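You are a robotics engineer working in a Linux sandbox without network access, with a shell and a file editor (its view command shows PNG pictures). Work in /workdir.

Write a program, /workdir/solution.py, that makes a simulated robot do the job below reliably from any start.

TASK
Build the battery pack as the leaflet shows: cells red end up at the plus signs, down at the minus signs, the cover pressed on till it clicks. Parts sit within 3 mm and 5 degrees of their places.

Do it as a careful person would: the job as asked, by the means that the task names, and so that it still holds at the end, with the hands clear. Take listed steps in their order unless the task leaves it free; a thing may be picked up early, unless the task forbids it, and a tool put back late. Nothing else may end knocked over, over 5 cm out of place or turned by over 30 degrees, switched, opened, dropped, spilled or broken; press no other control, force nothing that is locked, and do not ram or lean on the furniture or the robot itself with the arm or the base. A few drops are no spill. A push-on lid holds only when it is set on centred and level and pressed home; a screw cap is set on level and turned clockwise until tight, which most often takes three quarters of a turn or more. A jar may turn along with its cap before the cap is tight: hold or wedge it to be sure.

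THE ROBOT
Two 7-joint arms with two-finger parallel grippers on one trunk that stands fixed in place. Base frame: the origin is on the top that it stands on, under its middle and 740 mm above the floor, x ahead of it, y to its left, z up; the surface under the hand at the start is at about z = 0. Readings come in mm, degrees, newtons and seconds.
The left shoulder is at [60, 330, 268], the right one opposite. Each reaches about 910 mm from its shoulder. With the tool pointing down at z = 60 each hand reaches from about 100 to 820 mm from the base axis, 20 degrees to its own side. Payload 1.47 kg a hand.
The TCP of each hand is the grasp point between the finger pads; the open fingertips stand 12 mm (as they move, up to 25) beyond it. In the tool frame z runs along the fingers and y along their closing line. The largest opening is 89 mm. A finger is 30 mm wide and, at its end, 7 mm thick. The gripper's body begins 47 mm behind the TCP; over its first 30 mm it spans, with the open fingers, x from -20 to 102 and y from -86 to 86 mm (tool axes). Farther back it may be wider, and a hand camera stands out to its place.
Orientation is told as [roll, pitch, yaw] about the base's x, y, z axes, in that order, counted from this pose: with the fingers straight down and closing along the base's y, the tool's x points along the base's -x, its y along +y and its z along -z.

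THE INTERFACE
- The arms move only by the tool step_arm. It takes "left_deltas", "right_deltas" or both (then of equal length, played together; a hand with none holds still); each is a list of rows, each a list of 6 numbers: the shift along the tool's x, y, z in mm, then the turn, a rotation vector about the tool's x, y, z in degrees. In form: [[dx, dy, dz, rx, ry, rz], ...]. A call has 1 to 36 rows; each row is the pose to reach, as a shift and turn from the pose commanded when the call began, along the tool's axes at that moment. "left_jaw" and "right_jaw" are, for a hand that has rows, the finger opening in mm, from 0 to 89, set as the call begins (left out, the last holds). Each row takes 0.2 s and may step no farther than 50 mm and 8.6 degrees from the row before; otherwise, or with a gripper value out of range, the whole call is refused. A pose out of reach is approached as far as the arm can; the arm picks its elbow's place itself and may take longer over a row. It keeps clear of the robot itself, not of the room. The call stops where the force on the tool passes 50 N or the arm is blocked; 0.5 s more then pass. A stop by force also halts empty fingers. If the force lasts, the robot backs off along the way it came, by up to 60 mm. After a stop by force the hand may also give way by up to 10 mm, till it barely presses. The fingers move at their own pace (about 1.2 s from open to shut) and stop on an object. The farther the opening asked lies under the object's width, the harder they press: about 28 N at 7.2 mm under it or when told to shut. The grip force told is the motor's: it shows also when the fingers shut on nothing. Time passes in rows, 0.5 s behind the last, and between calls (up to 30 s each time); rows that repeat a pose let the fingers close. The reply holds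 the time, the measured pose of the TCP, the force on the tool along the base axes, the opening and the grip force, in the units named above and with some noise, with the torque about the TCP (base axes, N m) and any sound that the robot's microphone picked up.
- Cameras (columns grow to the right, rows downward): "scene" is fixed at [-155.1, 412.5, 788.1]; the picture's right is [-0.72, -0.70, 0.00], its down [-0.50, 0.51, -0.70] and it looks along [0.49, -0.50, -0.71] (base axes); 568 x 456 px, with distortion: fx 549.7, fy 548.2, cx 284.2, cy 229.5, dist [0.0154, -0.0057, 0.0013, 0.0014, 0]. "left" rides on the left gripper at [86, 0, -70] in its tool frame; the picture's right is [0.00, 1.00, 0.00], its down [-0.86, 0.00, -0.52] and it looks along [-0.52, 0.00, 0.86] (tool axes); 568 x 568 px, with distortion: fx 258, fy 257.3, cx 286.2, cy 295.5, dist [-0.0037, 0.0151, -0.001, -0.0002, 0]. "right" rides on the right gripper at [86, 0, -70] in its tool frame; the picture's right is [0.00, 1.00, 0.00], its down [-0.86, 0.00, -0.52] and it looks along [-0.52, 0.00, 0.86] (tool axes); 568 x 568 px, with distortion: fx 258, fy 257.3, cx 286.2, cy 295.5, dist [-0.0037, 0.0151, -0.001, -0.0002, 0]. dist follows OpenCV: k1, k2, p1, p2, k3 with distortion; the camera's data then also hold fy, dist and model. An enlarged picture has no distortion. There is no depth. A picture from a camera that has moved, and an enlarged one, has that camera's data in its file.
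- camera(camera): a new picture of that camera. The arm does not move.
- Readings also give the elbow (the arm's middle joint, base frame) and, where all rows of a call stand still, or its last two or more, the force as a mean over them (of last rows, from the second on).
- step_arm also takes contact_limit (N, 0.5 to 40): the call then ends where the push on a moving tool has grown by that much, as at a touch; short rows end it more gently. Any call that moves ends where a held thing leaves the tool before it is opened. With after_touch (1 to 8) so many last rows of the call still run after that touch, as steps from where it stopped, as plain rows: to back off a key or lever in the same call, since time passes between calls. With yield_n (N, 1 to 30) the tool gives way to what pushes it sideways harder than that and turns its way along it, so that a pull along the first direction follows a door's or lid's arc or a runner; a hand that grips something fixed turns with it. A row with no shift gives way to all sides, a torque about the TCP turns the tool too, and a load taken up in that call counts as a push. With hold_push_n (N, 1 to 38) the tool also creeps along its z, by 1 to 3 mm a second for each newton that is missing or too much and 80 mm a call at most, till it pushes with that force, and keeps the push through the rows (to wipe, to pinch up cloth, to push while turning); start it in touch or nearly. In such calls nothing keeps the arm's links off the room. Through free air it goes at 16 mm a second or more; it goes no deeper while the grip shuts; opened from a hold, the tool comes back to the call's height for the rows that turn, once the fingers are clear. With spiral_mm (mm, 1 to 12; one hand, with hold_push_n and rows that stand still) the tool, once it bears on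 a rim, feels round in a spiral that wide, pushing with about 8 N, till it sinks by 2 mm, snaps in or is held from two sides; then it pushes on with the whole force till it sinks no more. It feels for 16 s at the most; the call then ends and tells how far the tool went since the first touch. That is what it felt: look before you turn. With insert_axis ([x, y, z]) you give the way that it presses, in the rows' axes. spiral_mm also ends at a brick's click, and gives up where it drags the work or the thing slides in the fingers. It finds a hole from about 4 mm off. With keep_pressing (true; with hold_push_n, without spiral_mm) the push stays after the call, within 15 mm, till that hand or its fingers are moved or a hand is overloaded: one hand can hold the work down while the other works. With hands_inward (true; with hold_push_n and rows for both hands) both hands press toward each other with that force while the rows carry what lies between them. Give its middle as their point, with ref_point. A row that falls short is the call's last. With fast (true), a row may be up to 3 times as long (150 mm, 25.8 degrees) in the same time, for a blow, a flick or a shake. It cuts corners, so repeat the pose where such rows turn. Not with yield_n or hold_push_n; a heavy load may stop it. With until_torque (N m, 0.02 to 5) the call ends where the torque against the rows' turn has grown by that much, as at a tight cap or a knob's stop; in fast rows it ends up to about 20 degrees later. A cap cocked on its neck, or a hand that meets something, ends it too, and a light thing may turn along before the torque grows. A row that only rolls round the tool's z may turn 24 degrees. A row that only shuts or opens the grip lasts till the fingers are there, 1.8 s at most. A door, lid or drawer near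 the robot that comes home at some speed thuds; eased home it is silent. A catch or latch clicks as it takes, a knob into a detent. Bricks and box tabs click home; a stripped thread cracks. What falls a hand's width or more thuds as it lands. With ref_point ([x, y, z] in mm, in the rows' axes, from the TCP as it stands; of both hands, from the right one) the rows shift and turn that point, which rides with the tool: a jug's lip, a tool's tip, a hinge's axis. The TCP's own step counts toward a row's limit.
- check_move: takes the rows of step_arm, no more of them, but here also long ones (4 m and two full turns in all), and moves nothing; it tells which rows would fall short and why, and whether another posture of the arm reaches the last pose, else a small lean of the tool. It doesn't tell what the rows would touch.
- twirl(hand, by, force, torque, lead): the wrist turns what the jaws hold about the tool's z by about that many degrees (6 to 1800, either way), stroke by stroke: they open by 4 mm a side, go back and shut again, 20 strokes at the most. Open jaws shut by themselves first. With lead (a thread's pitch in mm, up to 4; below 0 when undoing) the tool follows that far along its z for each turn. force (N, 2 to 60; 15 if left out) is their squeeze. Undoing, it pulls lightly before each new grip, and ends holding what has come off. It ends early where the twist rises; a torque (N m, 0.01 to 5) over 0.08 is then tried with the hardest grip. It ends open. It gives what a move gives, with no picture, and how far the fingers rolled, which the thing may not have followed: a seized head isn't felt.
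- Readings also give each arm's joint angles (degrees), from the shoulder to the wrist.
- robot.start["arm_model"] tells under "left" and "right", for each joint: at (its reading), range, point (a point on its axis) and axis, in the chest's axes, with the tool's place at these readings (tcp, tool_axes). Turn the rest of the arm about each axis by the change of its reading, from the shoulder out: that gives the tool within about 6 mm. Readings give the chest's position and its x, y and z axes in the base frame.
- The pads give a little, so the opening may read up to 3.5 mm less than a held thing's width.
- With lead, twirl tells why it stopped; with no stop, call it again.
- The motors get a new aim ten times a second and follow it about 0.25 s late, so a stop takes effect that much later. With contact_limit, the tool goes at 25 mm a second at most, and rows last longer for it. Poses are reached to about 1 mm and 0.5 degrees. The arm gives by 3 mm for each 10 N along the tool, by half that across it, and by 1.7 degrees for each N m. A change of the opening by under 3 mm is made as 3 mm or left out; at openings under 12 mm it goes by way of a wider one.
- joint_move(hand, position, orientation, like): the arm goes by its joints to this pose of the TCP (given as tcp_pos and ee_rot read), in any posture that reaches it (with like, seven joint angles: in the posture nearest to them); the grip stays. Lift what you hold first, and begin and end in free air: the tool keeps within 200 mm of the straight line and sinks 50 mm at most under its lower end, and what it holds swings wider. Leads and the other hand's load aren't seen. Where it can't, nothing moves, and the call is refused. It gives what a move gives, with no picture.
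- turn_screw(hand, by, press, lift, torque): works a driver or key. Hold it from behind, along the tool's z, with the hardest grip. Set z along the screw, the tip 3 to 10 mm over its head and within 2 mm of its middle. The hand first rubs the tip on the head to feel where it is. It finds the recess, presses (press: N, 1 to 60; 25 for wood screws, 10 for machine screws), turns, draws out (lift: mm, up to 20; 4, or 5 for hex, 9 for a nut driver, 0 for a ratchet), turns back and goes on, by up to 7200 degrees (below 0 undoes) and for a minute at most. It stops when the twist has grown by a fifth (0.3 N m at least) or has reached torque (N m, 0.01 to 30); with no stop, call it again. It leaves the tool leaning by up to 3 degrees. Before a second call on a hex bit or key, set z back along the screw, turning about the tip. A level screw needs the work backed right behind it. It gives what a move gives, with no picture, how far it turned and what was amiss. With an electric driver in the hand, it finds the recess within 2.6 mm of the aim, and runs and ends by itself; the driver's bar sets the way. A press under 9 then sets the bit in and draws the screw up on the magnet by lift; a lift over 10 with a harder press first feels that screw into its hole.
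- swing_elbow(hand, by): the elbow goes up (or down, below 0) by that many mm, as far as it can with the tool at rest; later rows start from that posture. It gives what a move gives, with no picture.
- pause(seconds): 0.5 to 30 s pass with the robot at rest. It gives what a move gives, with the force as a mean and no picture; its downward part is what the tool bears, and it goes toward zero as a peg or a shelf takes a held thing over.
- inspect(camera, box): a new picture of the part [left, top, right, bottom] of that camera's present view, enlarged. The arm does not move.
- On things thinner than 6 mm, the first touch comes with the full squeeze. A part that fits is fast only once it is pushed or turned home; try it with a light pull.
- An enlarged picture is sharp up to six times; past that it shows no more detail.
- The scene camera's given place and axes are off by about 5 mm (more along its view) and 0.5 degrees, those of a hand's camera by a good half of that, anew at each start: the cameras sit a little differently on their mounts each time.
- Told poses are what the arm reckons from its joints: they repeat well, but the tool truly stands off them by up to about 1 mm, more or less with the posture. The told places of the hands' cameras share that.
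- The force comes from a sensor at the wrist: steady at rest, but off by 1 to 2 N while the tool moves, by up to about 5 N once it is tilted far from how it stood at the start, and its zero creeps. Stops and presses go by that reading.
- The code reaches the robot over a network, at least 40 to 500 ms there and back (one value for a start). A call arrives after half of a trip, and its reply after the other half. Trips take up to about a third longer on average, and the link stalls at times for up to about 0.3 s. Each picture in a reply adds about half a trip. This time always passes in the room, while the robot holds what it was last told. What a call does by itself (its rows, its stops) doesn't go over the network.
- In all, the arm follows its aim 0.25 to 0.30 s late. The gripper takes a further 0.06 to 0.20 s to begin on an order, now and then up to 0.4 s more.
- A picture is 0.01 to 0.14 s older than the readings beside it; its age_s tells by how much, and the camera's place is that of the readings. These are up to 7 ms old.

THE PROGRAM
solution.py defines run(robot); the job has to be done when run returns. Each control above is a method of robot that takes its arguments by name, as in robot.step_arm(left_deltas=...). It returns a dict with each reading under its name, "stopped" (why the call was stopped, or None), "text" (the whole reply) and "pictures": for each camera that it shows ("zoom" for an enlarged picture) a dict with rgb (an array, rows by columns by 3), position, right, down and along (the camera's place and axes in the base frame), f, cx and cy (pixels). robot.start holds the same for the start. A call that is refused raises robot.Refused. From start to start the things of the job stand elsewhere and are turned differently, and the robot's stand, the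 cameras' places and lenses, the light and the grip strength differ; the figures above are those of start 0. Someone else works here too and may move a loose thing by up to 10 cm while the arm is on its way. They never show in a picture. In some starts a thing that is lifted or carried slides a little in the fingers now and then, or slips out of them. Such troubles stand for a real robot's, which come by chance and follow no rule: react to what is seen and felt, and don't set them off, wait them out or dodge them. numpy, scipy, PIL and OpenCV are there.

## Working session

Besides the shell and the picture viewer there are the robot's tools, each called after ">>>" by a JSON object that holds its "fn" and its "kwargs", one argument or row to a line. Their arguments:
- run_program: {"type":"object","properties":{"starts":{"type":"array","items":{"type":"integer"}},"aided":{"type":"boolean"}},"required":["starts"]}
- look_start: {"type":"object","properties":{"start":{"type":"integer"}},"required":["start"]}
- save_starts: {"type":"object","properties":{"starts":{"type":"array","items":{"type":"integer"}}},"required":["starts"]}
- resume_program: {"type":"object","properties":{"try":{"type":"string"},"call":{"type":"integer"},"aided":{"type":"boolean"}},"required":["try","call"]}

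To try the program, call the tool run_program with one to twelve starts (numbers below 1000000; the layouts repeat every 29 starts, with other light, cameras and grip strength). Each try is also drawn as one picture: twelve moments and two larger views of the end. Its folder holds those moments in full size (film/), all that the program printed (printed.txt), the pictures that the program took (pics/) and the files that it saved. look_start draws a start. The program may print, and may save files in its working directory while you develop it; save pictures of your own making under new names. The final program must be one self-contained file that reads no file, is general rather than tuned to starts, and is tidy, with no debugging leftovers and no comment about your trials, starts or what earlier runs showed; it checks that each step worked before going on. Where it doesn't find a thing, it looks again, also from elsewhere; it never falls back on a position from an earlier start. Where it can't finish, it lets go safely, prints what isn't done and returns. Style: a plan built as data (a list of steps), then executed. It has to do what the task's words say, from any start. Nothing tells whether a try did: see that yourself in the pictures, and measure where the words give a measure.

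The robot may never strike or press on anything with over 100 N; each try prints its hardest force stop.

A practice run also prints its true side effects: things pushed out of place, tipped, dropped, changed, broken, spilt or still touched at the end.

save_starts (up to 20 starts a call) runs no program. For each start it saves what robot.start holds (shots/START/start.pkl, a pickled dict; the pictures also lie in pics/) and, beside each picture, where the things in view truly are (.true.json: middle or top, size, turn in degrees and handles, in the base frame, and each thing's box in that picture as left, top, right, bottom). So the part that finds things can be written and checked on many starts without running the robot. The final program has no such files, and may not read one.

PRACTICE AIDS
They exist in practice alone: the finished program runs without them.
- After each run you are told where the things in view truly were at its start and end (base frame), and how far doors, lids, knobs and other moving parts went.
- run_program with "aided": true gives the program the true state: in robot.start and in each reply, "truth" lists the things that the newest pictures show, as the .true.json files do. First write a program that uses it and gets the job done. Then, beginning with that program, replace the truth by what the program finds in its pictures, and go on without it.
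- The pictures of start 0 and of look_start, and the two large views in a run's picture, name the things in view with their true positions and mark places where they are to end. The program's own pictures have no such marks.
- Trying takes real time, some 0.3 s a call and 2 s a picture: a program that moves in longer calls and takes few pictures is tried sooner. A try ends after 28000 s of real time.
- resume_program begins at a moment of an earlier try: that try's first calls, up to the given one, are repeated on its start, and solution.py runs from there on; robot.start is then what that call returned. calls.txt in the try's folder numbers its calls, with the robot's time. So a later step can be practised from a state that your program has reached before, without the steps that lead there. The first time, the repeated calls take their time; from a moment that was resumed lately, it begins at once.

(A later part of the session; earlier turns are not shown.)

>>> {"fn": "run_program", "kwargs": {
  "starts": [224,225,226,227,228,229,230,231,232,233,234,235]
}}

```text
start 224: the program ran to its end; ended at 448 s after 235 calls; force stops 0; side effects: none; picture: runs/022_start224/film.png
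truly, at the start (base frame, mm): green cell middle [235.0, 244.0, 42.0], turned 169.0 degrees; green cell middle [270.0, 185.0, 44.0], turned -90.0 degrees; green cell middle [270.0, 135.0, 44.0], turned -90.0 degrees; green cell middle [320.0, 260.0, 44.0], turned -90.0 degrees; green cell middle [320.0, 210.0, 44.0], turned -90.0 degrees; green cell middle [320.0, 160.0, 44.0], turned -90.0 degrees; green cell middle [320.0, 110.0, 44.0], turned -90.0 degrees; green cell middle [370.0, 235.0, 44.0], turned -90.0 degrees; green cell middle [370.0, 185.0, 44.0], turned -90.0 degrees; green cell middle [440.0, 103.0, 42.0], turned -114.0 degrees; blue circuit board middle [443.0, 185.0, 37.0], turned -90.0 degrees; white cell spacer middle [359.0, -373.0, 22.0], turned -88.0 degrees; yellow contact plate middle [437.0, -370.0, 19.0], turned -88.0 degrees; red pack cover middle [271.0, -375.0, 26.0], turned -88.0 degrees; battery leaflet middle [598.0, -106.0, 133.0], turned -92.0 degrees; cell housing middle [349.0, -100.0, 53.0], turned -90.0 degrees
truly, at the end (base frame, mm): green cell middle [330.0, -58.0, 51.0], turned 169.0 degrees; green cell middle [330.0, -121.0, 51.0], turned -90.0 degrees; green cell middle [330.0, -99.0, 51.0], turned -90.0 degrees; green cell middle [330.0, -79.0, 51.0], turned -90.0 degrees; green cell middle [351.0, -141.0, 51.0], turned -90.0 degrees; green cell middle [351.0, -79.0, 51.0], turned -90.0 degrees; green cell middle [351.0, -100.0, 51.0], turned -90.0 degrees; green cell middle [351.0, -58.0, 51.0], turned -90.0 degrees; green cell middle [351.0, -121.0, 51.0], turned -90.0 degrees; green cell middle [331.0, -142.0, 51.0], turned -115.0 degrees; blue circuit board middle [366.0, -100.0, 55.0], turned -90.0 degrees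; red pack cover middle [345.0, -100.0, 79.0], turned -90.0 degrees; cell board middle [350.0, 185.0, 15.0], turned -90.0 degrees; pack parts board middle [343.0, -373.0, 9.0], turned -88.0 degrees; orange t-shirt middle [455.0, -614.0, 35.0], its own corners (two of the hem, then the upper outer ends) [[460.0, -533.0, 2.0], [478.0, -609.0, 1.0], [357.0, -630.0, 1.0], [528.0, -553.0, 3.0]], the middle of its top edge [403.0, -705.0, 2.0], 17% lying open; cell housing middle [349.0, -100.0, 53.0], turned -90.0 degrees
Done: housing found.
Done: arms ready.
Done: housing measured by the right hand.
Done: housing measured by the left hand.
Done: cell, red end up, in bore 1.
Done: cell, red end up, in bore 2.
Done: cell, red end up, in bore 5.
Done: cell, red end up, in bore 6.
Done: cell, red end up, in bore 9.
Done: cell, red end up, in bore 10.
Done: cell, red end down, in bore 3.
Done: cell, red end down, in bore 4.
Done: cell, red end down, in bore 7.
Done: cell, red end down, in bore 8.
Done: circuit board in its slot.
Done: spacer over the cells.
Done: contact plate on the pins.
Done: cover pressed on.

start 225: the program ran to its end; ended at 423 s after 261 calls; force stops 0; side effects: none; picture: runs/022_start225/film.png
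truly, at the start (base frame, mm): green cell middle [270.0, 185.0, 44.0], turned -90.0 degrees; green cell middle [270.0, 135.0, 44.0], turned -90.0 degrees; green cell middle [233.0, 80.0, 42.0], turned -114.0 degrees; green cell middle [320.0, 210.0, 44.0], turned -90.0 degrees; green cell middle [320.0, 160.0, 44.0], turned -90.0 degrees; green cell middle [320.0, 110.0, 44.0], turned -90.0 degrees; green cell middle [337.0, -2.0, 9.0], turned -179.0 degrees; green cell middle [471.0, 159.0, 42.0], turned 164.0 degrees; green cell middle [370.0, 135.0, 44.0], turned -90.0 degrees; green cell middle [429.0, -17.0, 9.0], turned -154.0 degrees; blue circuit board middle [443.0, 135.0, 37.0], turned -90.0 degrees; white cell spacer middle [371.0, -430.0, 22.0], turned -95.0 degrees; yellow contact plate middle [448.0, -437.0, 19.0], turned -95.0 degrees; red pack cover middle [283.0, -422.0, 26.0], turned -95.0 degrees; cell board middle [350.0, 135.0, 15.0], turned -90.0 degrees; cell housing middle [349.0, -150.0, 53.0], turned -90.0 degrees
truly, at the end (base frame, mm): green cell middle [331.0, -108.0, 51.0], turned -90.0 degrees; green cell middle [330.0, -129.0, 51.0], turned -91.0 degrees; green cell middle [351.0, -150.0, 51.0], turned -114.0 degrees; green cell middle [351.0, -171.0, 51.0], turned -90.0 degrees; green cell middle [352.0, -107.0, 51.0], turned -90.0 degrees; green cell middle [331.0, -171.0, 51.0], turned -90.0 degrees; green cell middle [352.0, -192.0, 51.0], turned -51.0 degrees; green cell middle [331.0, -149.0, 51.0], turned 170.0 degrees; green cell middle [351.0, -129.0, 51.0], turned -90.0 degrees; green cell middle [330.0, -192.0, 51.0], turned 75.0 degrees; blue circuit board middle [366.0, -149.0, 55.0], turned -89.0 degrees; red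 pack cover middle [345.0, -149.0, 79.0], turned -90.0 degrees; cell board middle [350.0, 135.0, 15.0], turned -90.0 degrees; pack parts board middle [355.0, -428.0, 9.0], turned -95.0 degrees; orange t-shirt middle [455.0, -664.0, 35.0], its own corners (two of the hem, then the upper outer ends) [[460.0, -583.0, 2.0], [478.0, -659.0, 1.0], [357.0, -680.0, 1.0], [528.0, -603.0, 3.0]], the middle of its top edge [403.0, -755.0, 2.0], 17% lying open; cell housing middle [349.0, -149.0, 53.0], turned -90.0 degrees
Done: housing found.
Done: arms ready.
Done: housing measured by the right hand.
Done: housing measured by the left hand.
Done: cell, red end up, in bore 1.
Done: cell, red end up, in bore 2.
Done: cell, red end up, in bore 5.
Done: cell, red end up, in bore 6.
Done: cell, red end up, in bore 9.
Done: cell, red end up, in bore 10.
Done: cell, red end down, in bore 3.
Done: cell, red end down, in bore 4.
Done: cell, red end down, in bore 7.
Done: cell, red end down, in bore 8.
Done: circuit board in its slot.
Done: spacer over the cells.
Done: contact plate on the pins.
Done: cover pressed on.

start 226: the program ran to its end; ended at 420 s after 232 calls; force stops 0; side effects: none; picture: runs/022_start226/film.png
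truly, at the start (base frame, mm): green cell middle [273.0, 244.0, 44.0], turned -96.0 degrees; green cell middle [268.0, 195.0, 44.0], turned -96.0 degrees; green cell middle [262.0, 145.0, 44.0], turned -96.0 degrees; green cell middle [326.0, 263.0, 44.0], turned -96.0 degrees; green cell middle [320.0, 214.0, 44.0], turned -96.0 degrees; green cell middle [315.0, 164.0, 44.0], turned -96.0 degrees; green cell middle [309.0, 114.0, 44.0], turned -96.0 degrees; green cell middle [469.0, 192.0, 42.0], turned -95.0 degrees; green cell middle [367.0, 183.0, 44.0], turned -96.0 degrees; green cell middle [361.0, 134.0, 44.0], turned -96.0 degrees; blue circuit board middle [440.0, 175.0, 37.0], turned -96.0 degrees; white cell spacer middle [362.0, -387.0, 22.0], turned -92.0 degrees; yellow contact plate middle [440.0, -390.0, 19.0], turned -92.0 degrees; red pack cover middle [274.0, -384.0, 26.0], turned -92.0 degrees; cell housing middle [349.0, -100.0, 53.0], turned -90.0 degrees; battery leaflet middle [611.0, -85.0, 133.0], turned -90.0 degrees
truly, at the end (base frame, mm): green cell middle [331.0, -58.0, 51.0], turned -103.0 degrees; green cell middle [331.0, -79.0, 51.0], turned -103.0 degrees; green cell middle [331.0, -100.0, 51.0], turned -102.0 degrees; green cell middle [351.0, -121.0, 51.0], turned -103.0 degrees; green cell middle [352.0, -100.0, 51.0], turned -98.0 degrees; green cell middle [352.0, -79.0, 51.0], turned -102.0 degrees; green cell middle [352.0, -141.0, 51.0], turned -103.0 degrees; green cell middle [330.0, -142.0, 51.0], turned -169.0 degrees; green cell middle [331.0, -121.0, 51.0], turned -102.0 degrees; green cell middle [352.0, -58.0, 51.0], turned -104.0 degrees; blue circuit board middle [366.0, -100.0, 55.0], turned -90.0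 degrees; red pack cover middle [345.0, -100.0, 79.0], turned -90.0 degrees; cell board middle [347.0, 186.0, 15.0], turned -96.0 degrees; pack parts board middle [346.0, -387.0, 9.0], turned -92.0 degrees; orange t-shirt middle [455.0, -614.0, 35.0], its own corners (two of the hem, then the upper outer ends) [[460.0, -533.0, 2.0], [478.0, -609.0, 1.0], [357.0, -630.0, 1.0], [528.0, -553.0, 3.0]], the middle of its top edge [403.0, -705.0, 2.0], 17% lying open; cell housing middle [349.0, -100.0, 53.0], turned -90.0 degrees
Done: housing found.
Done: arms ready.
Done: housing measured by the right hand.
Done: housing measured by the left hand.
Done: cell, red end up, in bore 1.
Done: cell, red end up, in bore 2.
Done: cell, red end up, in bore 5.
Done: cell, red end up, in bore 6.
Done: cell, red end up, in bore 9.
Done: cell, red end up, in bore 10.
Done: cell, red end down, in bore 3.
Done: cell, red end down, in bore 4.
Done: cell, red end down, in bore 7.
Done: cell, red end down, in bore 8.
Done: circuit board in its slot.
Done: spacer over the cells.
Done: contact plate on the pins.
Done: cover pressed on.

start 227: the program ran to its end; ended at 427 s after 240 calls; force stops 0; side effects: none; picture: runs/022_start227/film.png
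truly, at the start (base frame, mm): green cell middle [270.0, 385.0, 44.0], turned -90.0 degrees; green cell middle [270.0, 335.0, 44.0], turned -90.0 degrees; green cell middle [182.0, 258.0, 33.0], turned 84.0 degrees; green cell middle [320.0, 410.0, 44.0], turned -90.0 degrees; green cell middle [320.0, 360.0, 44.0], turned -90.0 degrees; green cell middle [320.0, 310.0, 44.0], turned -90.0 degrees; green cell middle [318.0, 220.0, 33.0], turned 165.0 degrees; green cell middle [370.0, 385.0, 44.0], turned -90.0 degrees; green cell middle [370.0, 335.0, 44.0], turned -90.0 degrees; green cell middle [370.0, 285.0, 44.0], turned -90.0 degrees; blue circuit board middle [443.0, 335.0, 37.0], turned -90.0 degrees; white cell spacer middle [368.0, -239.0, 22.0], turned -92.0 degrees; yellow contact plate middle [446.0, -242.0, 19.0], turned -92.0 degrees; red pack cover middle [274.0, -167.0, 26.0], turned 63.0 degrees; cell housing middle [349.0, 50.0, 53.0], turned -90.0 degrees; pack jig middle [345.0, 50.0, 16.0], turned -90.0 degrees
truly, at the end (base frame, mm): green cell middle [351.0, 50.0, 51.0], turned -90.0 degrees; green cell middle [331.0, 29.0, 51.0], turned -90.0 degrees; green cell middle [331.0, 9.0, 51.0], turned 58.0 degrees; green cell middle [330.0, 71.0, 51.0], turned -90.0 degrees; green cell middle [351.0, 92.0, 51.0], turned -80.0 degrees; green cell middle [352.0, 29.0, 51.0], turned -91.0 degrees; green cell middle [352.0, 8.0, 51.0], turned 171.0 degrees; green cell middle [331.0, 50.0, 51.0], turned -90.0 degrees; green cell middle [352.0, 71.0, 51.0], turned -90.0 degrees; green cell middle [330.0, 92.0, 51.0], turned -90.0 degrees; blue circuit board middle [367.0, 50.0, 55.0], turned -90.0 degrees; red pack cover middle [345.0, 50.0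, 79.0], turned 90.0 degrees; cell board middle [350.0, 335.0, 15.0], turned -90.0 degrees; pack parts board middle [352.0, -239.0, 9.0], turned -92.0 degrees; orange t-shirt middle [455.0, -464.0, 35.0], its own corners (two of the hem, then the upper outer ends) [[460.0, -383.0, 2.0], [478.0, -459.0, 1.0], [357.0, -480.0, 1.0], [528.0, -403.0, 3.0]], the middle of its top edge [403.0, -555.0, 2.0], 17% lying open; cell housing middle [349.0, 50.0, 53.0], turned -90.0 degrees
Done: housing found.
Done: arms ready.
Done: housing measured by the right hand.
Done: housing measured by the left hand.
Done: cell, red end up, in bore 1.
Done: cell, red end up, in bore 2.
Done: cell, red end up, in bore 5.
Done: cell, red end up, in bore 6.
Done: cell, red end up, in bore 9.
Done: cell, red end up, in bore 10.
Done: cell, red end down, in bore 3.
Done: cell, red end down, in bore 4.
Done: cell, red end down, in bore 7.
Done: cell, red end down, in bore 8.
Done: circuit board in its slot.
Done: spacer over the cells.
Done: contact plate on the pins.
Done: cover pressed on.

start 228: the program crashed; ended at 431 s after 237 calls; force stops 0; side effects: bp cover is still touched; picture: runs/022_start228/film.png
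truly, at the start (base frame, mm): green cell middle [199.0, 145.0, 44.0], turned -90.0 degrees; green cell middle [199.0, 95.0, 44.0], turned -90.0 degrees; green cell middle [199.0, 45.0, 44.0], turned -90.0 degrees; green cell middle [249.0, 170.0, 44.0], turned -90.0 degrees; green cell middle [249.0, 120.0, 44.0], turned -90.0 degrees; green cell middle [249.0, 70.0, 44.0], turned -90.0 degrees; green cell middle [249.0, 20.0, 44.0], turned -90.0 degrees; green cell middle [330.0, 126.0, 42.0], turned 173.0 degrees; green cell middle [299.0, 95.0, 44.0], turned -90.0 degrees; green cell middle [349.0, 30.0, 42.0], turned 20.0 degrees; blue circuit board middle [372.0, 95.0, 37.0], turned -90.0 degrees; white cell spacer middle [274.0, -473.0, 22.0], turned -88.0 degrees; yellow contact plate middle [352.0, -471.0, 19.0], turned -88.0 degrees; red pack cover middle [159.0, -470.0, 26.0], turned -9.0 degrees; battery leaflet middle [526.0, -269.0, 133.0], turned -95.0 degrees; cell housing middle [299.0, -200.0, 53.0], turned -90.0 degrees
truly, at the end (base frame, mm): green cell middle [281.0, -241.0, 51.0], turned -81.0 degrees; green cell middle [281.0, -220.0, 51.0], turned -99.0 degrees; green cell middle [280.0, -179.0, 51.0], turned -90.0 degrees; green cell middle [281.0, -157.0, 51.0], turned -90.0 degrees; green cell middle [302.0, -242.0, 51.0], turned 173.0 degrees; green cell middle [302.0, -220.0, 51.0], turned -90.0 degrees; green cell middle [281.0, -200.0, 51.0], turned 19.0 degrees; blue circuit board middle [316.0, -200.0, 55.0], turned -90.0 degrees; white cell spacer middle [291.0, -199.0, 67.0], turned -90.0 degrees; yellow contact plate middle [291.0, -199.0, 85.0], turned -90.0 degrees; red pack cover middle [158.0, -470.0, 180.0], turned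 -9.0 degrees; pack parts board middle [258.0, -474.0, 9.0], turned -88.0 degrees; cell board middle [278.0, 95.0, 15.0], turned -90.0 degrees; cell housing middle [299.0, -199.0, 53.0], turned -90.0 degrees; pack jig middle [295.0, -200.0, 16.0], turned -90.0 degrees; orange t-shirt middle [405.0, -714.0, 35.0], its own corners (two of the hem, then the upper outer ends) [[410.0, -633.0, 2.0], [428.0, -709.0, 1.0], [307.0, -730.0, 1.0], [478.0, -653.0, 3.0]], the middle of its top edge [353.0, -806.0, 2.0], 17% lying open
Done: housing found.
Done: arms ready.
Done: housing measured by the right hand.
Done: housing measured by the left hand.
Done: cell, red end up, in bore 1.
Done: cell, red end up, in bore 2.
Done: cell, red end up, in bore 5.
Done: cell, red end up, in bore 6.
Done: cell, red end up, in bore 9.
Done: cell, red end up, in bore 10.
Done: cell, red end down, in bore 3.
Done: cell, red end down, in bore 4.
Done: cell, red end down, in bore 7.
Done: cell, red end down, in bore 8.
Done: circuit board in its slot.
Done: spacer over the cells.
Done: contact plate on the pins.
Traceback (most recent call last):
  File "solution.py", line 2014, in run
    step.action(job, *step.arguments)
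    ~~~~~~~~~~~^^^^^^^^^^^^^^^^^^^^^^
  File "solution.py", line 1963, in build_in
    self.put_in(planner, self.holder())
    ~~~~~~~~~~~^^^^^^^^^^^^^^^^^^^^^^^^
  File "solution.py", line 1907, in put_in
    arm = self.insert(planner, arm)
  File "solution.py", line 1851, in insert
    seating = self.line_up(planner, arm)
  File "solution.py", line 1808, in line_up
    arm.travel(arm.aloft(shifted(hover, (arm.housing[:3, 3] - carry(hover, LENS)) * [1, 1, 0])), then=hover)
    ~~~~~~~~~~^^^^^^^^^^^^^^^^^^^^^^^^^^^^^^^^^^^^^^^^^^^^^^^^^^^^^^^^^^^^^^^^^^^^^^^^^^^^^^^^^^^^^^^^^^^^^^
  File "solution.py", line 1270, in travel
    self.move(self.aloft(self.aim), *way, jaw=jaw)
    ~~~~~~~~~^^^^^^^^^^^^^^^^^^^^^^^^^^^^^^^^^^^^^
  File "solution.py", line 1229, in move
    stopped = self.play(self.path(self.aim, *targets), jaw)
  File "solution.py", line 1219, in play
    self.keep_elbow_in(poses[:count])
    ~~~~~~~~~~~~~~~~~~^^^^^^^^^^^^^^^
  File "solution.py", line 1209, in keep_elbow_in
    joints = min(self.postures(self.aim, now[2] + np.arange(-24, 25, 8), now[5] < 0), key=worst, default=now)
                 ~~~~~~~~~~~~~^^^^^^^^^^^^^^^^^^^^^^^^^^^^^^^^^^^^^^^^^^^^^^^^^^^^^^
TypeError: Linkage.postures() takes 3 positional arguments but 4 were given

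start 229: the program ran to its end; ended at 371 s after 228 calls; force stops 0; side effects: none; picture: runs/022_start229/film.png
truly, at the start (base frame, mm): green cell middle [273.0, 183.0, 44.0], turned -88.0 degrees; green cell middle [275.0, 133.0, 44.0], turned -88.0 degrees; green cell middle [245.0, 73.0, 42.0], turned 95.0 degrees; green cell middle [322.0, 210.0, 44.0], turned -88.0 degrees; green cell middle [324.0, 160.0, 44.0], turned -88.0 degrees; green cell middle [326.0, 110.0, 44.0], turned -88.0 degrees; green cell middle [327.0, 60.0, 44.0], turned -88.0 degrees; green cell middle [405.0, 181.0, 42.0], turned 51.0 degrees; green cell middle [375.0, 137.0, 44.0], turned -88.0 degrees; green cell middle [376.0, 87.0, 44.0], turned -88.0 degrees; blue circuit board middle [447.0, 139.0, 37.0], turned -88.0 degrees; white cell spacer middle [357.0, -438.0, 22.0], turned -90.0 degrees; yellow contact plate middle [435.0, -439.0, 19.0], turned -90.0 degrees; red pack cover middle [258.0, -414.0, 26.0], turned -66.0 degrees; cell housing middle [349.0, -150.0, 53.0], turned -90.0 degrees; cell board middle [355.0, 136.0, 15.0], turned -88.0 degrees
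truly, at the end (base frame, mm): green cell middle [352.0, -108.0, 51.0], turned -87.0 degrees; green cell middle [331.0, -129.0, 51.0], turned -86.0 degrees; green cell middle [331.0, -108.0, 51.0], turned 99.0 degrees; green cell middle [331.0, -171.0, 51.0], turned -86.0 degrees; green cell middle [331.0, -150.0, 51.0], turned -89.0 degrees; green cell middle [352.0, -171.0, 51.0], turned -76.0 degrees; green cell middle [352.0, -191.0, 51.0], turned -85.0 degrees; green cell middle [330.0, -191.0, 51.0], turned 60.0 degrees; green cell middle [351.0, -128.0, 51.0], turned -88.0 degrees; green cell middle [352.0, -150.0, 51.0], turned -90.0 degrees; blue circuit board middle [366.0, -150.0, 55.0], turned -90.0 degrees; red pack cover middle [345.0, -150.0, 79.0], turned -90.0 degrees; cell board middle [355.0, 136.0, 15.0], turned -88.0 degrees; pack parts board middle [341.0, -438.0, 9.0], turned -90.0 degrees; orange t-shirt middle [455.0, -664.0, 35.0], its own corners (two of the hem, then the upper outer ends) [[460.0, -583.0, 2.0], [478.0, -659.0, 1.0], [357.0, -680.0, 1.0], [528.0, -603.0, 3.0]], the middle of its top edge [403.0, -755.0, 2.0], 17% lying open; cell housing middle [349.0, -150.0, 53.0], turned -90.0 degrees
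Done: housing found.
Done: arms ready.
Done: housing measured by the right hand.
Done: housing measured by the left hand.
Done: cell, red end up, in bore 1.
Done: cell, red end up, in bore 2.
Done: cell, red end up, in bore 5.
Done: cell, red end up, in bore 6.
Done: cell, red end up, in bore 9.
Done: cell, red end up, in bore 10.
Done: cell, red end down, in bore 3.
Done: cell, red end down, in bore 4.
Done: cell, red end down, in bore 7.
Done: cell, red end down, in bore 8.
Done: circuit board in its slot.
Done: spacer over the cells.
Done: contact plate on the pins.
Done: cover pressed on.

start 230: the program ran to its end; ended at 403 s after 238 calls; force stops 0; side effects: none; picture: runs/022_start230/film.png
truly, at the start (base frame, mm): green cell middle [240.0, 289.0, 42.0], turned -94.0 degrees; green cell middle [266.0, 240.0, 44.0], turned -99.0 degrees; green cell middle [258.0, 191.0, 44.0], turned -99.0 degrees; green cell middle [327.0, 306.0, 44.0], turned -99.0 degrees; green cell middle [319.0, 257.0, 44.0], turned -99.0 degrees; green cell middle [311.0, 207.0, 44.0], turned -99.0 degrees; green cell middle [304.0, 158.0, 44.0], turned -99.0 degrees; green cell middle [372.0, 274.0, 44.0], turned -99.0 degrees; green cell middle [365.0, 224.0, 44.0], turned -99.0 degrees; green cell middle [357.0, 175.0, 44.0], turned -99.0 degrees; blue circuit board middle [437.0, 213.0, 37.0], turned -99.0 degrees; white cell spacer middle [366.0, -335.0, 22.0], turned -90.0 degrees; yellow contact plate middle [444.0, -335.0, 19.0], turned -90.0 degrees; red pack cover middle [266.0, -321.0, 26.0], turned -107.0 degrees; battery leaflet middle [607.0, -23.0, 133.0], turned -91.0 degrees; cell housing middle [349.0, -50.0, 53.0], turned -90.0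 degrees
truly, at the end (base frame, mm): green cell middle [331.0, -92.0, 51.0], turned -93.0 degrees; green cell middle [330.0, -71.0, 51.0], turned -102.0 degrees; green cell middle [351.0, -92.0, 51.0], turned -103.0 degrees; green cell middle [352.0, -29.0, 51.0], turned -103.0 degrees; green cell middle [331.0, -8.0, 51.0], turned -103.0 degrees; green cell middle [351.0, -71.0, 51.0], turned -102.0 degrees; green cell middle [352.0, -50.0, 51.0], turned -99.0 degrees; green cell middle [331.0, -50.0, 51.0], turned -102.0 degrees; green cell middle [331.0, -29.0, 51.0], turned -102.0 degrees; green cell middle [352.0, -8.0, 51.0], turned -103.0 degrees; blue circuit board middle [366.0, -49.0, 55.0], turned -90.0 degrees; red pack cover middle [345.0, -50.0, 79.0], turned -90.0 degrees; cell board middle [345.0, 228.0, 15.0], turned -99.0 degrees; pack parts board middle [350.0, -335.0, 9.0], turned -90.0 degrees; orange t-shirt middle [455.0, -564.0, 35.0], its own corners (two of the hem, then the upper outer ends) [[460.0, -483.0, 2.0], [478.0, -559.0, 1.0], [357.0, -580.0, 1.0], [528.0, -503.0, 3.0]], the middle of its top edge [403.0, -655.0, 2.0], 17% lying open; cell housing middle [349.0, -50.0, 53.0], turned -90.0 degrees
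Done: housing found.
Done: arms ready.
Done: housing measured by the right hand.
Done: housing measured by the left hand.
Done: cell, red end up, in bore 1.
Done: cell, red end up, in bore 2.
Done: cell, red end up, in bore 5.
Done: cell, red end up, in bore 6.
Done: cell, red end up, in bore 9.
Done: cell, red end up, in bore 10.
Done: cell, red end down, in bore 3.
Done: cell, red end down, in bore 4.
Done: cell, red end down, in bore 7.
Done: cell, red end down, in bore 8.
Done: circuit board in its slot.
Done: spacer over the cells.
Done: contact plate on the pins.
Done: cover pressed on.

start 231: the program ran to its end; ended at 453 s after 270 calls; force stops 0; side effects: none; picture: runs/022_start231/film.png
truly, at the start (base frame, mm): green cell middle [168.0, 189.0, 9.0], turned 87.0 degrees; green cell middle [249.0, 138.0, 44.0], turned -92.0 degrees; green cell middle [247.0, 88.0, 44.0], turned -92.0 degrees; green cell middle [301.0, 211.0, 44.0], turned -92.0 degrees; green cell middle [299.0, 161.0, 44.0], turned -92.0 degrees; green cell middle [298.0, 111.0, 44.0], turned -92.0 degrees; green cell middle [297.0, 61.0, 44.0], turned -92.0 degrees; green cell middle [350.0, 185.0, 44.0], turned -92.0 degrees; green cell middle [349.0, 135.0, 44.0], turned -92.0 degrees; green cell middle [347.0, 85.0, 44.0], turned -92.0 degrees; blue circuit board middle [422.0, 133.0, 37.0], turned -92.0 degrees; white cell spacer middle [343.0, -436.0, 22.0], turned -93.0 degrees; yellow contact plate middle [421.0, -440.0, 19.0], turned -93.0 degrees; red pack cover middle [255.0, -432.0, 26.0], turned -93.0 degrees; cell housing middle [349.0, -150.0, 53.0], turned -90.0 degrees; cell board middle [329.0, 135.0, 15.0], turned -92.0 degrees
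truly, at the end (base frame, mm): green cell middle [331.0, -191.0, 51.0], turned -146.0 degrees; green cell middle [331.0, -128.0, 51.0], turned -93.0 degrees; green cell middle [352.0, -150.0, 51.0], turned -92.0 degrees; green cell middle [352.0, -128.0, 51.0], turned -94.0 degrees; green cell middle [331.0, -108.0, 51.0], turned -92.0 degrees; green cell middle [331.0, -171.0, 51.0], turned -93.0 degrees; green cell middle [352.0, -192.0, 51.0], turned -94.0 degrees; green cell middle [331.0, -149.0, 51.0], turned -93.0 degrees; green cell middle [352.0, -171.0, 51.0], turned -103.0 degrees; green cell middle [352.0, -107.0, 51.0], turned -91.0 degrees; blue circuit board middle [367.0, -149.0, 55.0], turned -90.0 degrees; red pack cover middle [345.0, -150.0, 79.0], turned -90.0 degrees; cell board middle [329.0, 135.0, 15.0], turned -92.0 degrees; pack parts board middle [327.0, -436.0, 9.0], turned -93.0 degrees; orange t-shirt middle [455.0, -664.0, 35.0], its own corners (two of the hem, then the upper outer ends) [[460.0, -583.0, 2.0], [478.0, -659.0, 1.0], [357.0, -680.0, 1.0], [528.0, -603.0, 3.0]], the middle of its top edge [403.0, -755.0, 2.0], 17% lying open; cell housing middle [349.0, -150.0, 53.0], turned -90.0 degrees
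Done: housing found.
Done: arms ready.
Done: housing measured by the right hand.
Done: housing measured by the left hand.
Done: cell, red end up, in bore 1.
Done: cell, red end up, in bore 2.
Done: cell, red end up, in bore 5.
Done: cell, red end up, in bore 6.
Done: cell, red end up, in bore 9.
Done: cell, red end up, in bore 10.
Done: cell, red end down, in bore 3.
Done: cell, red end down, in bore 4.
Done: cell, red end down, in bore 7.
Done: cell, red end down, in bore 8.
Done: circuit board in its slot.
Done: spacer over the cells.
Done: contact plate on the pins.
Trying again: the cover is no longer where it was seen.
Done: cover pressed on.

start 232: the program ran to its end; ended at 440 s after 244 calls; force stops 0; side effects: none; picture: runs/022_start232/film.png
truly, at the start (base frame, mm): green cell middle [228.0, 193.0, 42.0], turned -143.0 degrees; green cell middle [272.0, 144.0, 44.0], turned -90.0 degrees; green cell middle [272.0, 94.0, 44.0], turned -90.0 degrees; green cell middle [321.0, 219.0, 44.0], turned -90.0 degrees; green cell middle [321.0, 169.0, 44.0], turned -90.0 degrees; green cell middle [322.0, 119.0, 44.0], turned -90.0 degrees; green cell middle [322.0, 69.0, 44.0], turned -90.0 degrees; green cell middle [371.0, 194.0, 44.0], turned -90.0 degrees; green cell middle [372.0, 144.0, 44.0], turned -90.0 degrees; green cell middle [372.0, 94.0, 44.0], turned -90.0 degrees; blue circuit board middle [445.0, 145.0, 37.0], turned -90.0 degrees; white cell spacer middle [327.0, -467.0, 22.0], turned -91.0 degrees; yellow contact plate middle [405.0, -469.0, 19.0], turned -91.0 degrees; red pack cover middle [232.0, -411.0, 26.0], turned -120.0 degrees; cell housing middle [349.0, -150.0, 53.0], turned -90.0 degrees;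 battery leaflet middle [604.0, -138.0, 133.0], turned -88.0 degrees
truly, at the end (base frame, mm): green cell middle [351.0, -108.0, 51.0], turned -129.0 degrees; green cell middle [351.0, -129.0, 51.0], turned -90.0 degrees; green cell middle [330.0, -108.0, 51.0], turned -90.0 degrees; green cell middle [352.0, -171.0, 51.0], turned -76.0 degrees; green cell middle [331.0, -192.0, 51.0], turned -89.0 degrees; green cell middle [330.0, -128.0, 51.0], turned -90.0 degrees; green cell middle [330.0, -149.0, 51.0], turned -78.0 degrees; green cell middle [351.0, -149.0, 51.0], turned -90.0 degrees; green cell middle [331.0, -171.0, 51.0], turned -82.0 degrees; green cell middle [351.0, -191.0, 51.0], turned -90.0 degrees; blue circuit board middle [365.0, -150.0, 55.0], turned -90.0 degrees; red pack cover middle [345.0, -149.0, 79.0], turned -90.0 degrees; cell board middle [352.0, 144.0, 15.0], turned -90.0 degrees; pack parts board middle [311.0, -467.0, 9.0], turned -91.0 degrees; orange t-shirt middle [455.0, -664.0, 35.0], its own corners (two of the hem, then the upper outer ends) [[460.0, -583.0, 2.0], [478.0, -659.0, 1.0], [357.0, -680.0, 1.0], [528.0, -603.0, 3.0]], the middle of its top edge [403.0, -755.0, 2.0], 17% lying open; cell housing middle [349.0, -149.0, 53.0], turned -90.0 degrees
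Done: housing found.
Done: arms ready.
Done: housing measured by the right hand.
Done: housing measured by the left hand.
Done: cell, red end up, in bore 1.
Done: cell, red end up, in bore 2.
Done: cell, red end up, in bore 5.
Done: cell, red end up, in bore 6.
Done: cell, red end up, in bore 9.
Done: cell, red end up, in bore 10.
Done: cell, red end down, in bore 3.
Done: cell, red end down, in bore 4.
Done: cell, red end down, in bore 7.
Done: cell, red end down, in bore 8.
Done: circuit board in its slot.
Done: spacer over the cells.
Done: contact plate on the pins.
Done: cover pressed on.

start 233: the program ran to its end; ended at 394 s after 244 calls; force stops 0; side effects: none; picture: runs/022_start233/film.png
truly, at the start (base frame, mm): green cell middle [261.0, 292.0, 44.0], turned -90.0 degrees; green cell middle [260.0, 242.0, 44.0], turned -90.0 degrees; green cell middle [260.0, 192.0, 44.0], turned -90.0 degrees; green cell middle [311.0, 317.0, 44.0], turned -90.0 degrees; green cell middle [310.0, 267.0, 44.0], turned -90.0 degrees; green cell middle [310.0, 217.0, 44.0], turned -90.0 degrees; green cell middle [310.0, 167.0, 44.0], turned -90.0 degrees; green cell middle [361.0, 291.0, 44.0], turned -90.0 degrees; green cell middle [360.0, 241.0, 44.0], turned -90.0 degrees; green cell middle [436.0, 173.0, 42.0], turned -38.0 degrees; blue circuit board middle [433.0, 241.0, 37.0], turned -90.0 degrees; white cell spacer middle [319.0, -341.0, 22.0], turned -96.0 degrees; yellow contact plate middle [396.0, -349.0, 19.0], turned -96.0 degrees; red pack cover middle [250.0, -277.0, 26.0], turned 76.0 degrees; battery leaflet middle [571.0, -99.0, 133.0], turned -85.0 degrees; cell housing middle [349.0, -50.0, 53.0], turned -90.0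 degrees
truly, at the end (base frame, mm): green cell middle [331.0, -92.0, 51.0], turned -84.0 degrees; green cell middle [351.0, -71.0, 51.0], turned -87.0 degrees; green cell middle [351.0, -50.0, 51.0], turned -89.0 degrees; green cell middle [351.0, -29.0, 51.0], turned -92.0 degrees; green cell middle [330.0, -49.0, 51.0], turned -91.0 degrees; green cell middle [330.0, -29.0, 51.0], turned -91.0 degrees; green cell middle [351.0, -8.0, 51.0], turned -91.0 degrees; green cell middle [330.0, -8.0, 51.0], turned -91.0 degrees; green cell middle [330.0, -70.0, 51.0], turned -91.0 degrees; green cell middle [351.0, -92.0, 51.0], turned -38.0 degrees; blue circuit board middle [365.0, -49.0, 55.0], turned -90.0 degrees; red pack cover middle [345.0, -50.0, 79.0], turned 90.0 degrees; cell board middle [340.0, 241.0, 15.0], turned -90.0 degrees; pack parts board middle [303.0, -340.0, 9.0], turned -96.0 degrees; orange t-shirt middle [455.0, -564.0, 35.0], its own corners (two of the hem, then the upper outer ends) [[460.0, -483.0, 2.0], [478.0, -559.0, 1.0], [357.0, -580.0, 1.0], [528.0, -503.0, 3.0]], the middle of its top edge [402.0, -656.0, 2.0], 17% lying open; battery leaflet middle [571.0, -99.0, 133.0], turned -85.0 degrees
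Done: housing found.
Done: arms ready.
Done: housing measured by the right hand.
Done: housing measured by the left hand.
Done: cell, red end up, in bore 1.
Done: cell, red end up, in bore 2.
Done: cell, red end up, in bore 5.
Done: cell, red end up, in bore 6.
Done: cell, red end up, in bore 9.
Done: cell, red end up, in bore 10.
Done: cell, red end down, in bore 3.
Done: cell, red end down, in bore 4.
Done: cell, red end down, in bore 7.
Done: cell, red end down, in bore 8.
Done: circuit board in its slot.
Done: spacer over the cells.
Done: contact plate on the pins.
Done: cover pressed on.

start 234: the program ran to its end; ended at 384 s after 233 calls; force stops 0; side effects: none; picture: runs/022_start234/film.png
truly, at the start (base frame, mm): green cell middle [219.0, 141.0, 44.0], turned -86.0 degrees; green cell middle [222.0, 91.0, 44.0], turned -86.0 degrees; green cell middle [225.0, 41.0, 44.0], turned -86.0 degrees; green cell middle [267.0, 169.0, 44.0], turned -86.0 degrees; green cell middle [270.0, 119.0, 44.0], turned -86.0 degrees; green cell middle [273.0, 70.0, 44.0], turned -86.0 degrees; green cell middle [276.0, 20.0, 44.0], turned -86.0 degrees; green cell middle [319.0, 148.0, 44.0], turned -86.0 degrees; green cell middle [322.0, 98.0, 44.0], turned -86.0 degrees; green cell middle [394.0, 20.0, 42.0], turned 75.0 degrees; blue circuit board middle [395.0, 102.0, 37.0], turned -86.0 degrees; white cell spacer middle [296.0, -480.0, 22.0], turned -88.0 degrees; yellow contact plate middle [374.0, -477.0, 19.0], turned -88.0 degrees; red pack cover middle [168.0, -465.0, 26.0], turned 68.0 degrees; battery leaflet middle [554.0, -218.0, 133.0], turned -91.0 degrees; cell housing middle [299.0, -200.0, 53.0], turned -90.0 degrees
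truly, at the end (base frame, mm): green cell middle [281.0, -242.0, 51.0], turned -69.0 degrees; green cell middle [281.0, -220.0, 51.0], turned -81.0 degrees; green cell middle [281.0, -157.0, 51.0], turned -83.0 degrees; green cell middle [302.0, -179.0, 51.0], turned -83.0 degrees; green cell middle [302.0, -157.0, 51.0], turned -84.0 degrees; green cell middle [281.0, -178.0, 51.0], turned -84.0 degrees; green cell middle [281.0, -200.0, 51.0], turned -84.0 degrees; green cell middle [302.0, -199.0, 51.0], turned -86.0 degrees; green cell middle [301.0, -220.0, 51.0], turned -82.0 degrees; green cell middle [302.0, -242.0, 51.0], turned 81.0 degrees; blue circuit board middle [317.0, -200.0, 55.0], turned -90.0 degrees; red pack cover middle [295.0, -199.0, 79.0], turned 89.0 degrees; cell board middle [302.0, 96.0, 15.0], turned -86.0 degrees; pack parts board middle [280.0, -481.0, 9.0], turned -88.0 degrees; orange t-shirt middle [405.0, -714.0, 35.0], its own corners (two of the hem, then the upper outer ends) [[410.0, -633.0, 2.0], [428.0, -709.0, 1.0], [307.0, -730.0, 1.0], [478.0, -653.0, 3.0]], the middle of its top edge [353.0, -806.0, 2.0], 17% lying open; cell housing middle [299.0, -199.0, 53.0], turned -90.0 degrees
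Done: housing found.
Done: arms ready.
Done: housing measured by the right hand.
Done: housing measured by the left hand.
Done: cell, red end up, in bore 1.
Done: cell, red end up, in bore 2.
Done: cell, red end up, in bore 5.
Done: cell, red end up, in bore 6.
Done: cell, red end up, in bore 9.
Done: cell, red end up, in bore 10.
Done: cell, red end down, in bore 3.
Done: cell, red end down, in bore 4.
Done: cell, red end down, in bore 7.
Done: cell, red end down, in bore 8.
Done: circuit board in its slot.
Done: spacer over the cells.
Done: contact plate on the pins.
Done: cover pressed on.

start 235: the program ran to its end; ended at 448 s after 250 calls; force stops 0; side effects: none; picture: runs/022_start235/film.png
truly, at the start (base frame, mm): green cell middle [214.0, 290.0, 33.0], turned 27.0 degrees; green cell middle [270.0, 235.0, 44.0], turned -90.0 degrees; green cell middle [206.0, 186.0, 33.0], turned -69.0 degrees; green cell middle [320.0, 310.0, 44.0], turned -90.0 degrees; green cell middle [320.0, 260.0, 44.0], turned -90.0 degrees; green cell middle [320.0, 210.0, 44.0], turned -90.0 degrees; green cell middle [314.0, 87.0, 16.0], turned -1.0 degrees; green cell middle [401.0, 276.0, 42.0], turned 122.0 degrees; green cell middle [370.0, 235.0, 44.0], turned -90.0 degrees; green cell middle [415.0, 159.0, 42.0], turned 125.0 degrees; blue circuit board middle [443.0, 235.0, 37.0], turned -90.0 degrees; white cell spacer middle [352.0, -336.0, 22.0], turned -88.0 degrees; yellow contact plate middle [430.0, -334.0, 19.0], turned -88.0 degrees; red pack cover middle [246.0, -330.0, 26.0], turned 116.0 degrees; cell housing middle [349.0, -50.0, 53.0], turned -90.0 degrees; pack jig middle [345.0, -50.0, 16.0], turned -90.0 degrees
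truly, at the end (base frame, mm): green cell middle [352.0, -92.0, 51.0], turned -61.0 degrees; green cell middle [352.0, -71.0, 51.0], turned -91.0 degrees; green cell middle [331.0, -49.0, 51.0], turned -71.0 degrees; green cell middle [351.0, -29.0, 51.0], turned -92.0 degrees; green cell middle [331.0, -8.0, 51.0], turned -90.0 degrees; green cell middle [331.0, -29.0, 51.0], turned -91.0 degrees; green cell middle [331.0, -92.0, 51.0], turned 173.0 degrees; green cell middle [352.0, -50.0, 51.0], turned 122.0 degrees; green cell middle [331.0, -71.0, 51.0], turned -89.0 degrees; green cell middle [352.0, -7.0, 51.0], turned 140.0 degrees; blue circuit board middle [366.0, -50.0, 55.0], turned -90.0 degrees; yellow contact plate middle [342.0, -50.0, 85.0], turned -90.0 degrees; red pack cover middle [345.0, -50.0, 79.0], turned 90.0 degrees; cell board middle [350.0, 235.0, 15.0], turned -90.0 degrees; pack parts board middle [336.0, -336.0, 9.0], turned -88.0 degrees; orange t-shirt middle [455.0, -564.0, 35.0], its own corners (two of the hem, then the upper outer ends) [[460.0, -483.0, 2.0], [478.0, -559.0, 1.0], [357.0, -580.0, 1.0], [528.0, -503.0, 3.0]], the middle of its top edge [402.0, -656.0, 2.0], 17% lying open
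Done: housing found.
Done: arms ready.
Done: housing measured by the right hand.
Done: housing measured by the left hand.
Done: cell, red end up, in bore 1.
Done: cell, red end up, in bore 2.
Done: cell, red end up, in bore 5.
Done: cell, red end up, in bore 6.
Done: cell, red end up, in bore 9.
Done: cell, red end up, in bore 10.
Done: cell, red end down, in bore 3.
Done: cell, red end down, in bore 4.
Done: cell, red end down, in bore 7.
Done: cell, red end down, in bore 8.
Done: circuit board in its slot.
Done: spacer over the cells.
Done: contact plate on the pins.
Done: cover pressed on.
```

```bash
cd /workdir && ls src dev | head -100 && grep -n "postures(" src/*.py && wc -l src/*.py
```

```text
dev:
basic.py
build.sh
cal007.pkl
call.py
cam.py
cost.py
drops.sh
dropset.py
dropset016.pkl
e1.py
e10.py
e2.py
e3.py
e4.py
e5.py
e6.py
e7.py
e8.py
e9.py
ed.py
el.py
final.sh
final_v1.py
handset.pkl
handset.py
inj.py
ins.py
kin.py
ksim.py
lib.py
logtail.py
m2.py
m3.py
mont.py
show.sh
slides.py
t10.py
t11.py
t12.py
t2.py
t20.py
t21.py
t22.py
t23.py
t24.py
t3.py
t30.py
t31.py
t32.py
t33.py
t34.py
t4.py
t40.py
t41.py
t42.py
t43.py
t44.py
t45.py
t46.py
t47.py
t48.py
t5.py
t50.py
t51.py
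t52.py
t53.py
t54.py
t55.py
t6.py
t7.py
t8.py
t9.py
tr.py
tt.py
x1.py
x2.py
x3.py
x4.py
x5.py
x6.py

src:
a_core.py
b_view.py
c_housing.py
d_parts.py
f_room.py
g_arm.py
h_grips.py
i_job.py
src/g_arm.py:80:    def postures(self, target, swings):
src/g_arm.py:130:        for joints in self.postures(tool, (0, 30, -30, 60)):
src/g_arm.py:226:            joints = min(self.postures(self.aim, now[2] + np.arange(-24, 25, 8), now[5] < 0), key=worst, default=now)
src/g_arm.py:299:            for joints in self.postures(end, range(-60, 76, 15)):
src/i_job.py:42:            joints = max(arm.postures(parked, range(-30, 46, 15)), key=lambda j: arm.margin(j, way_in))
  148 src/a_core.py
  247 src/b_view.py
   57 src/c_housing.py
  394 src/d_parts.py
  142 src/f_room.py
  368 src/g_arm.py
  173 src/h_grips.py
  512 src/i_job.py
 2041 total
```

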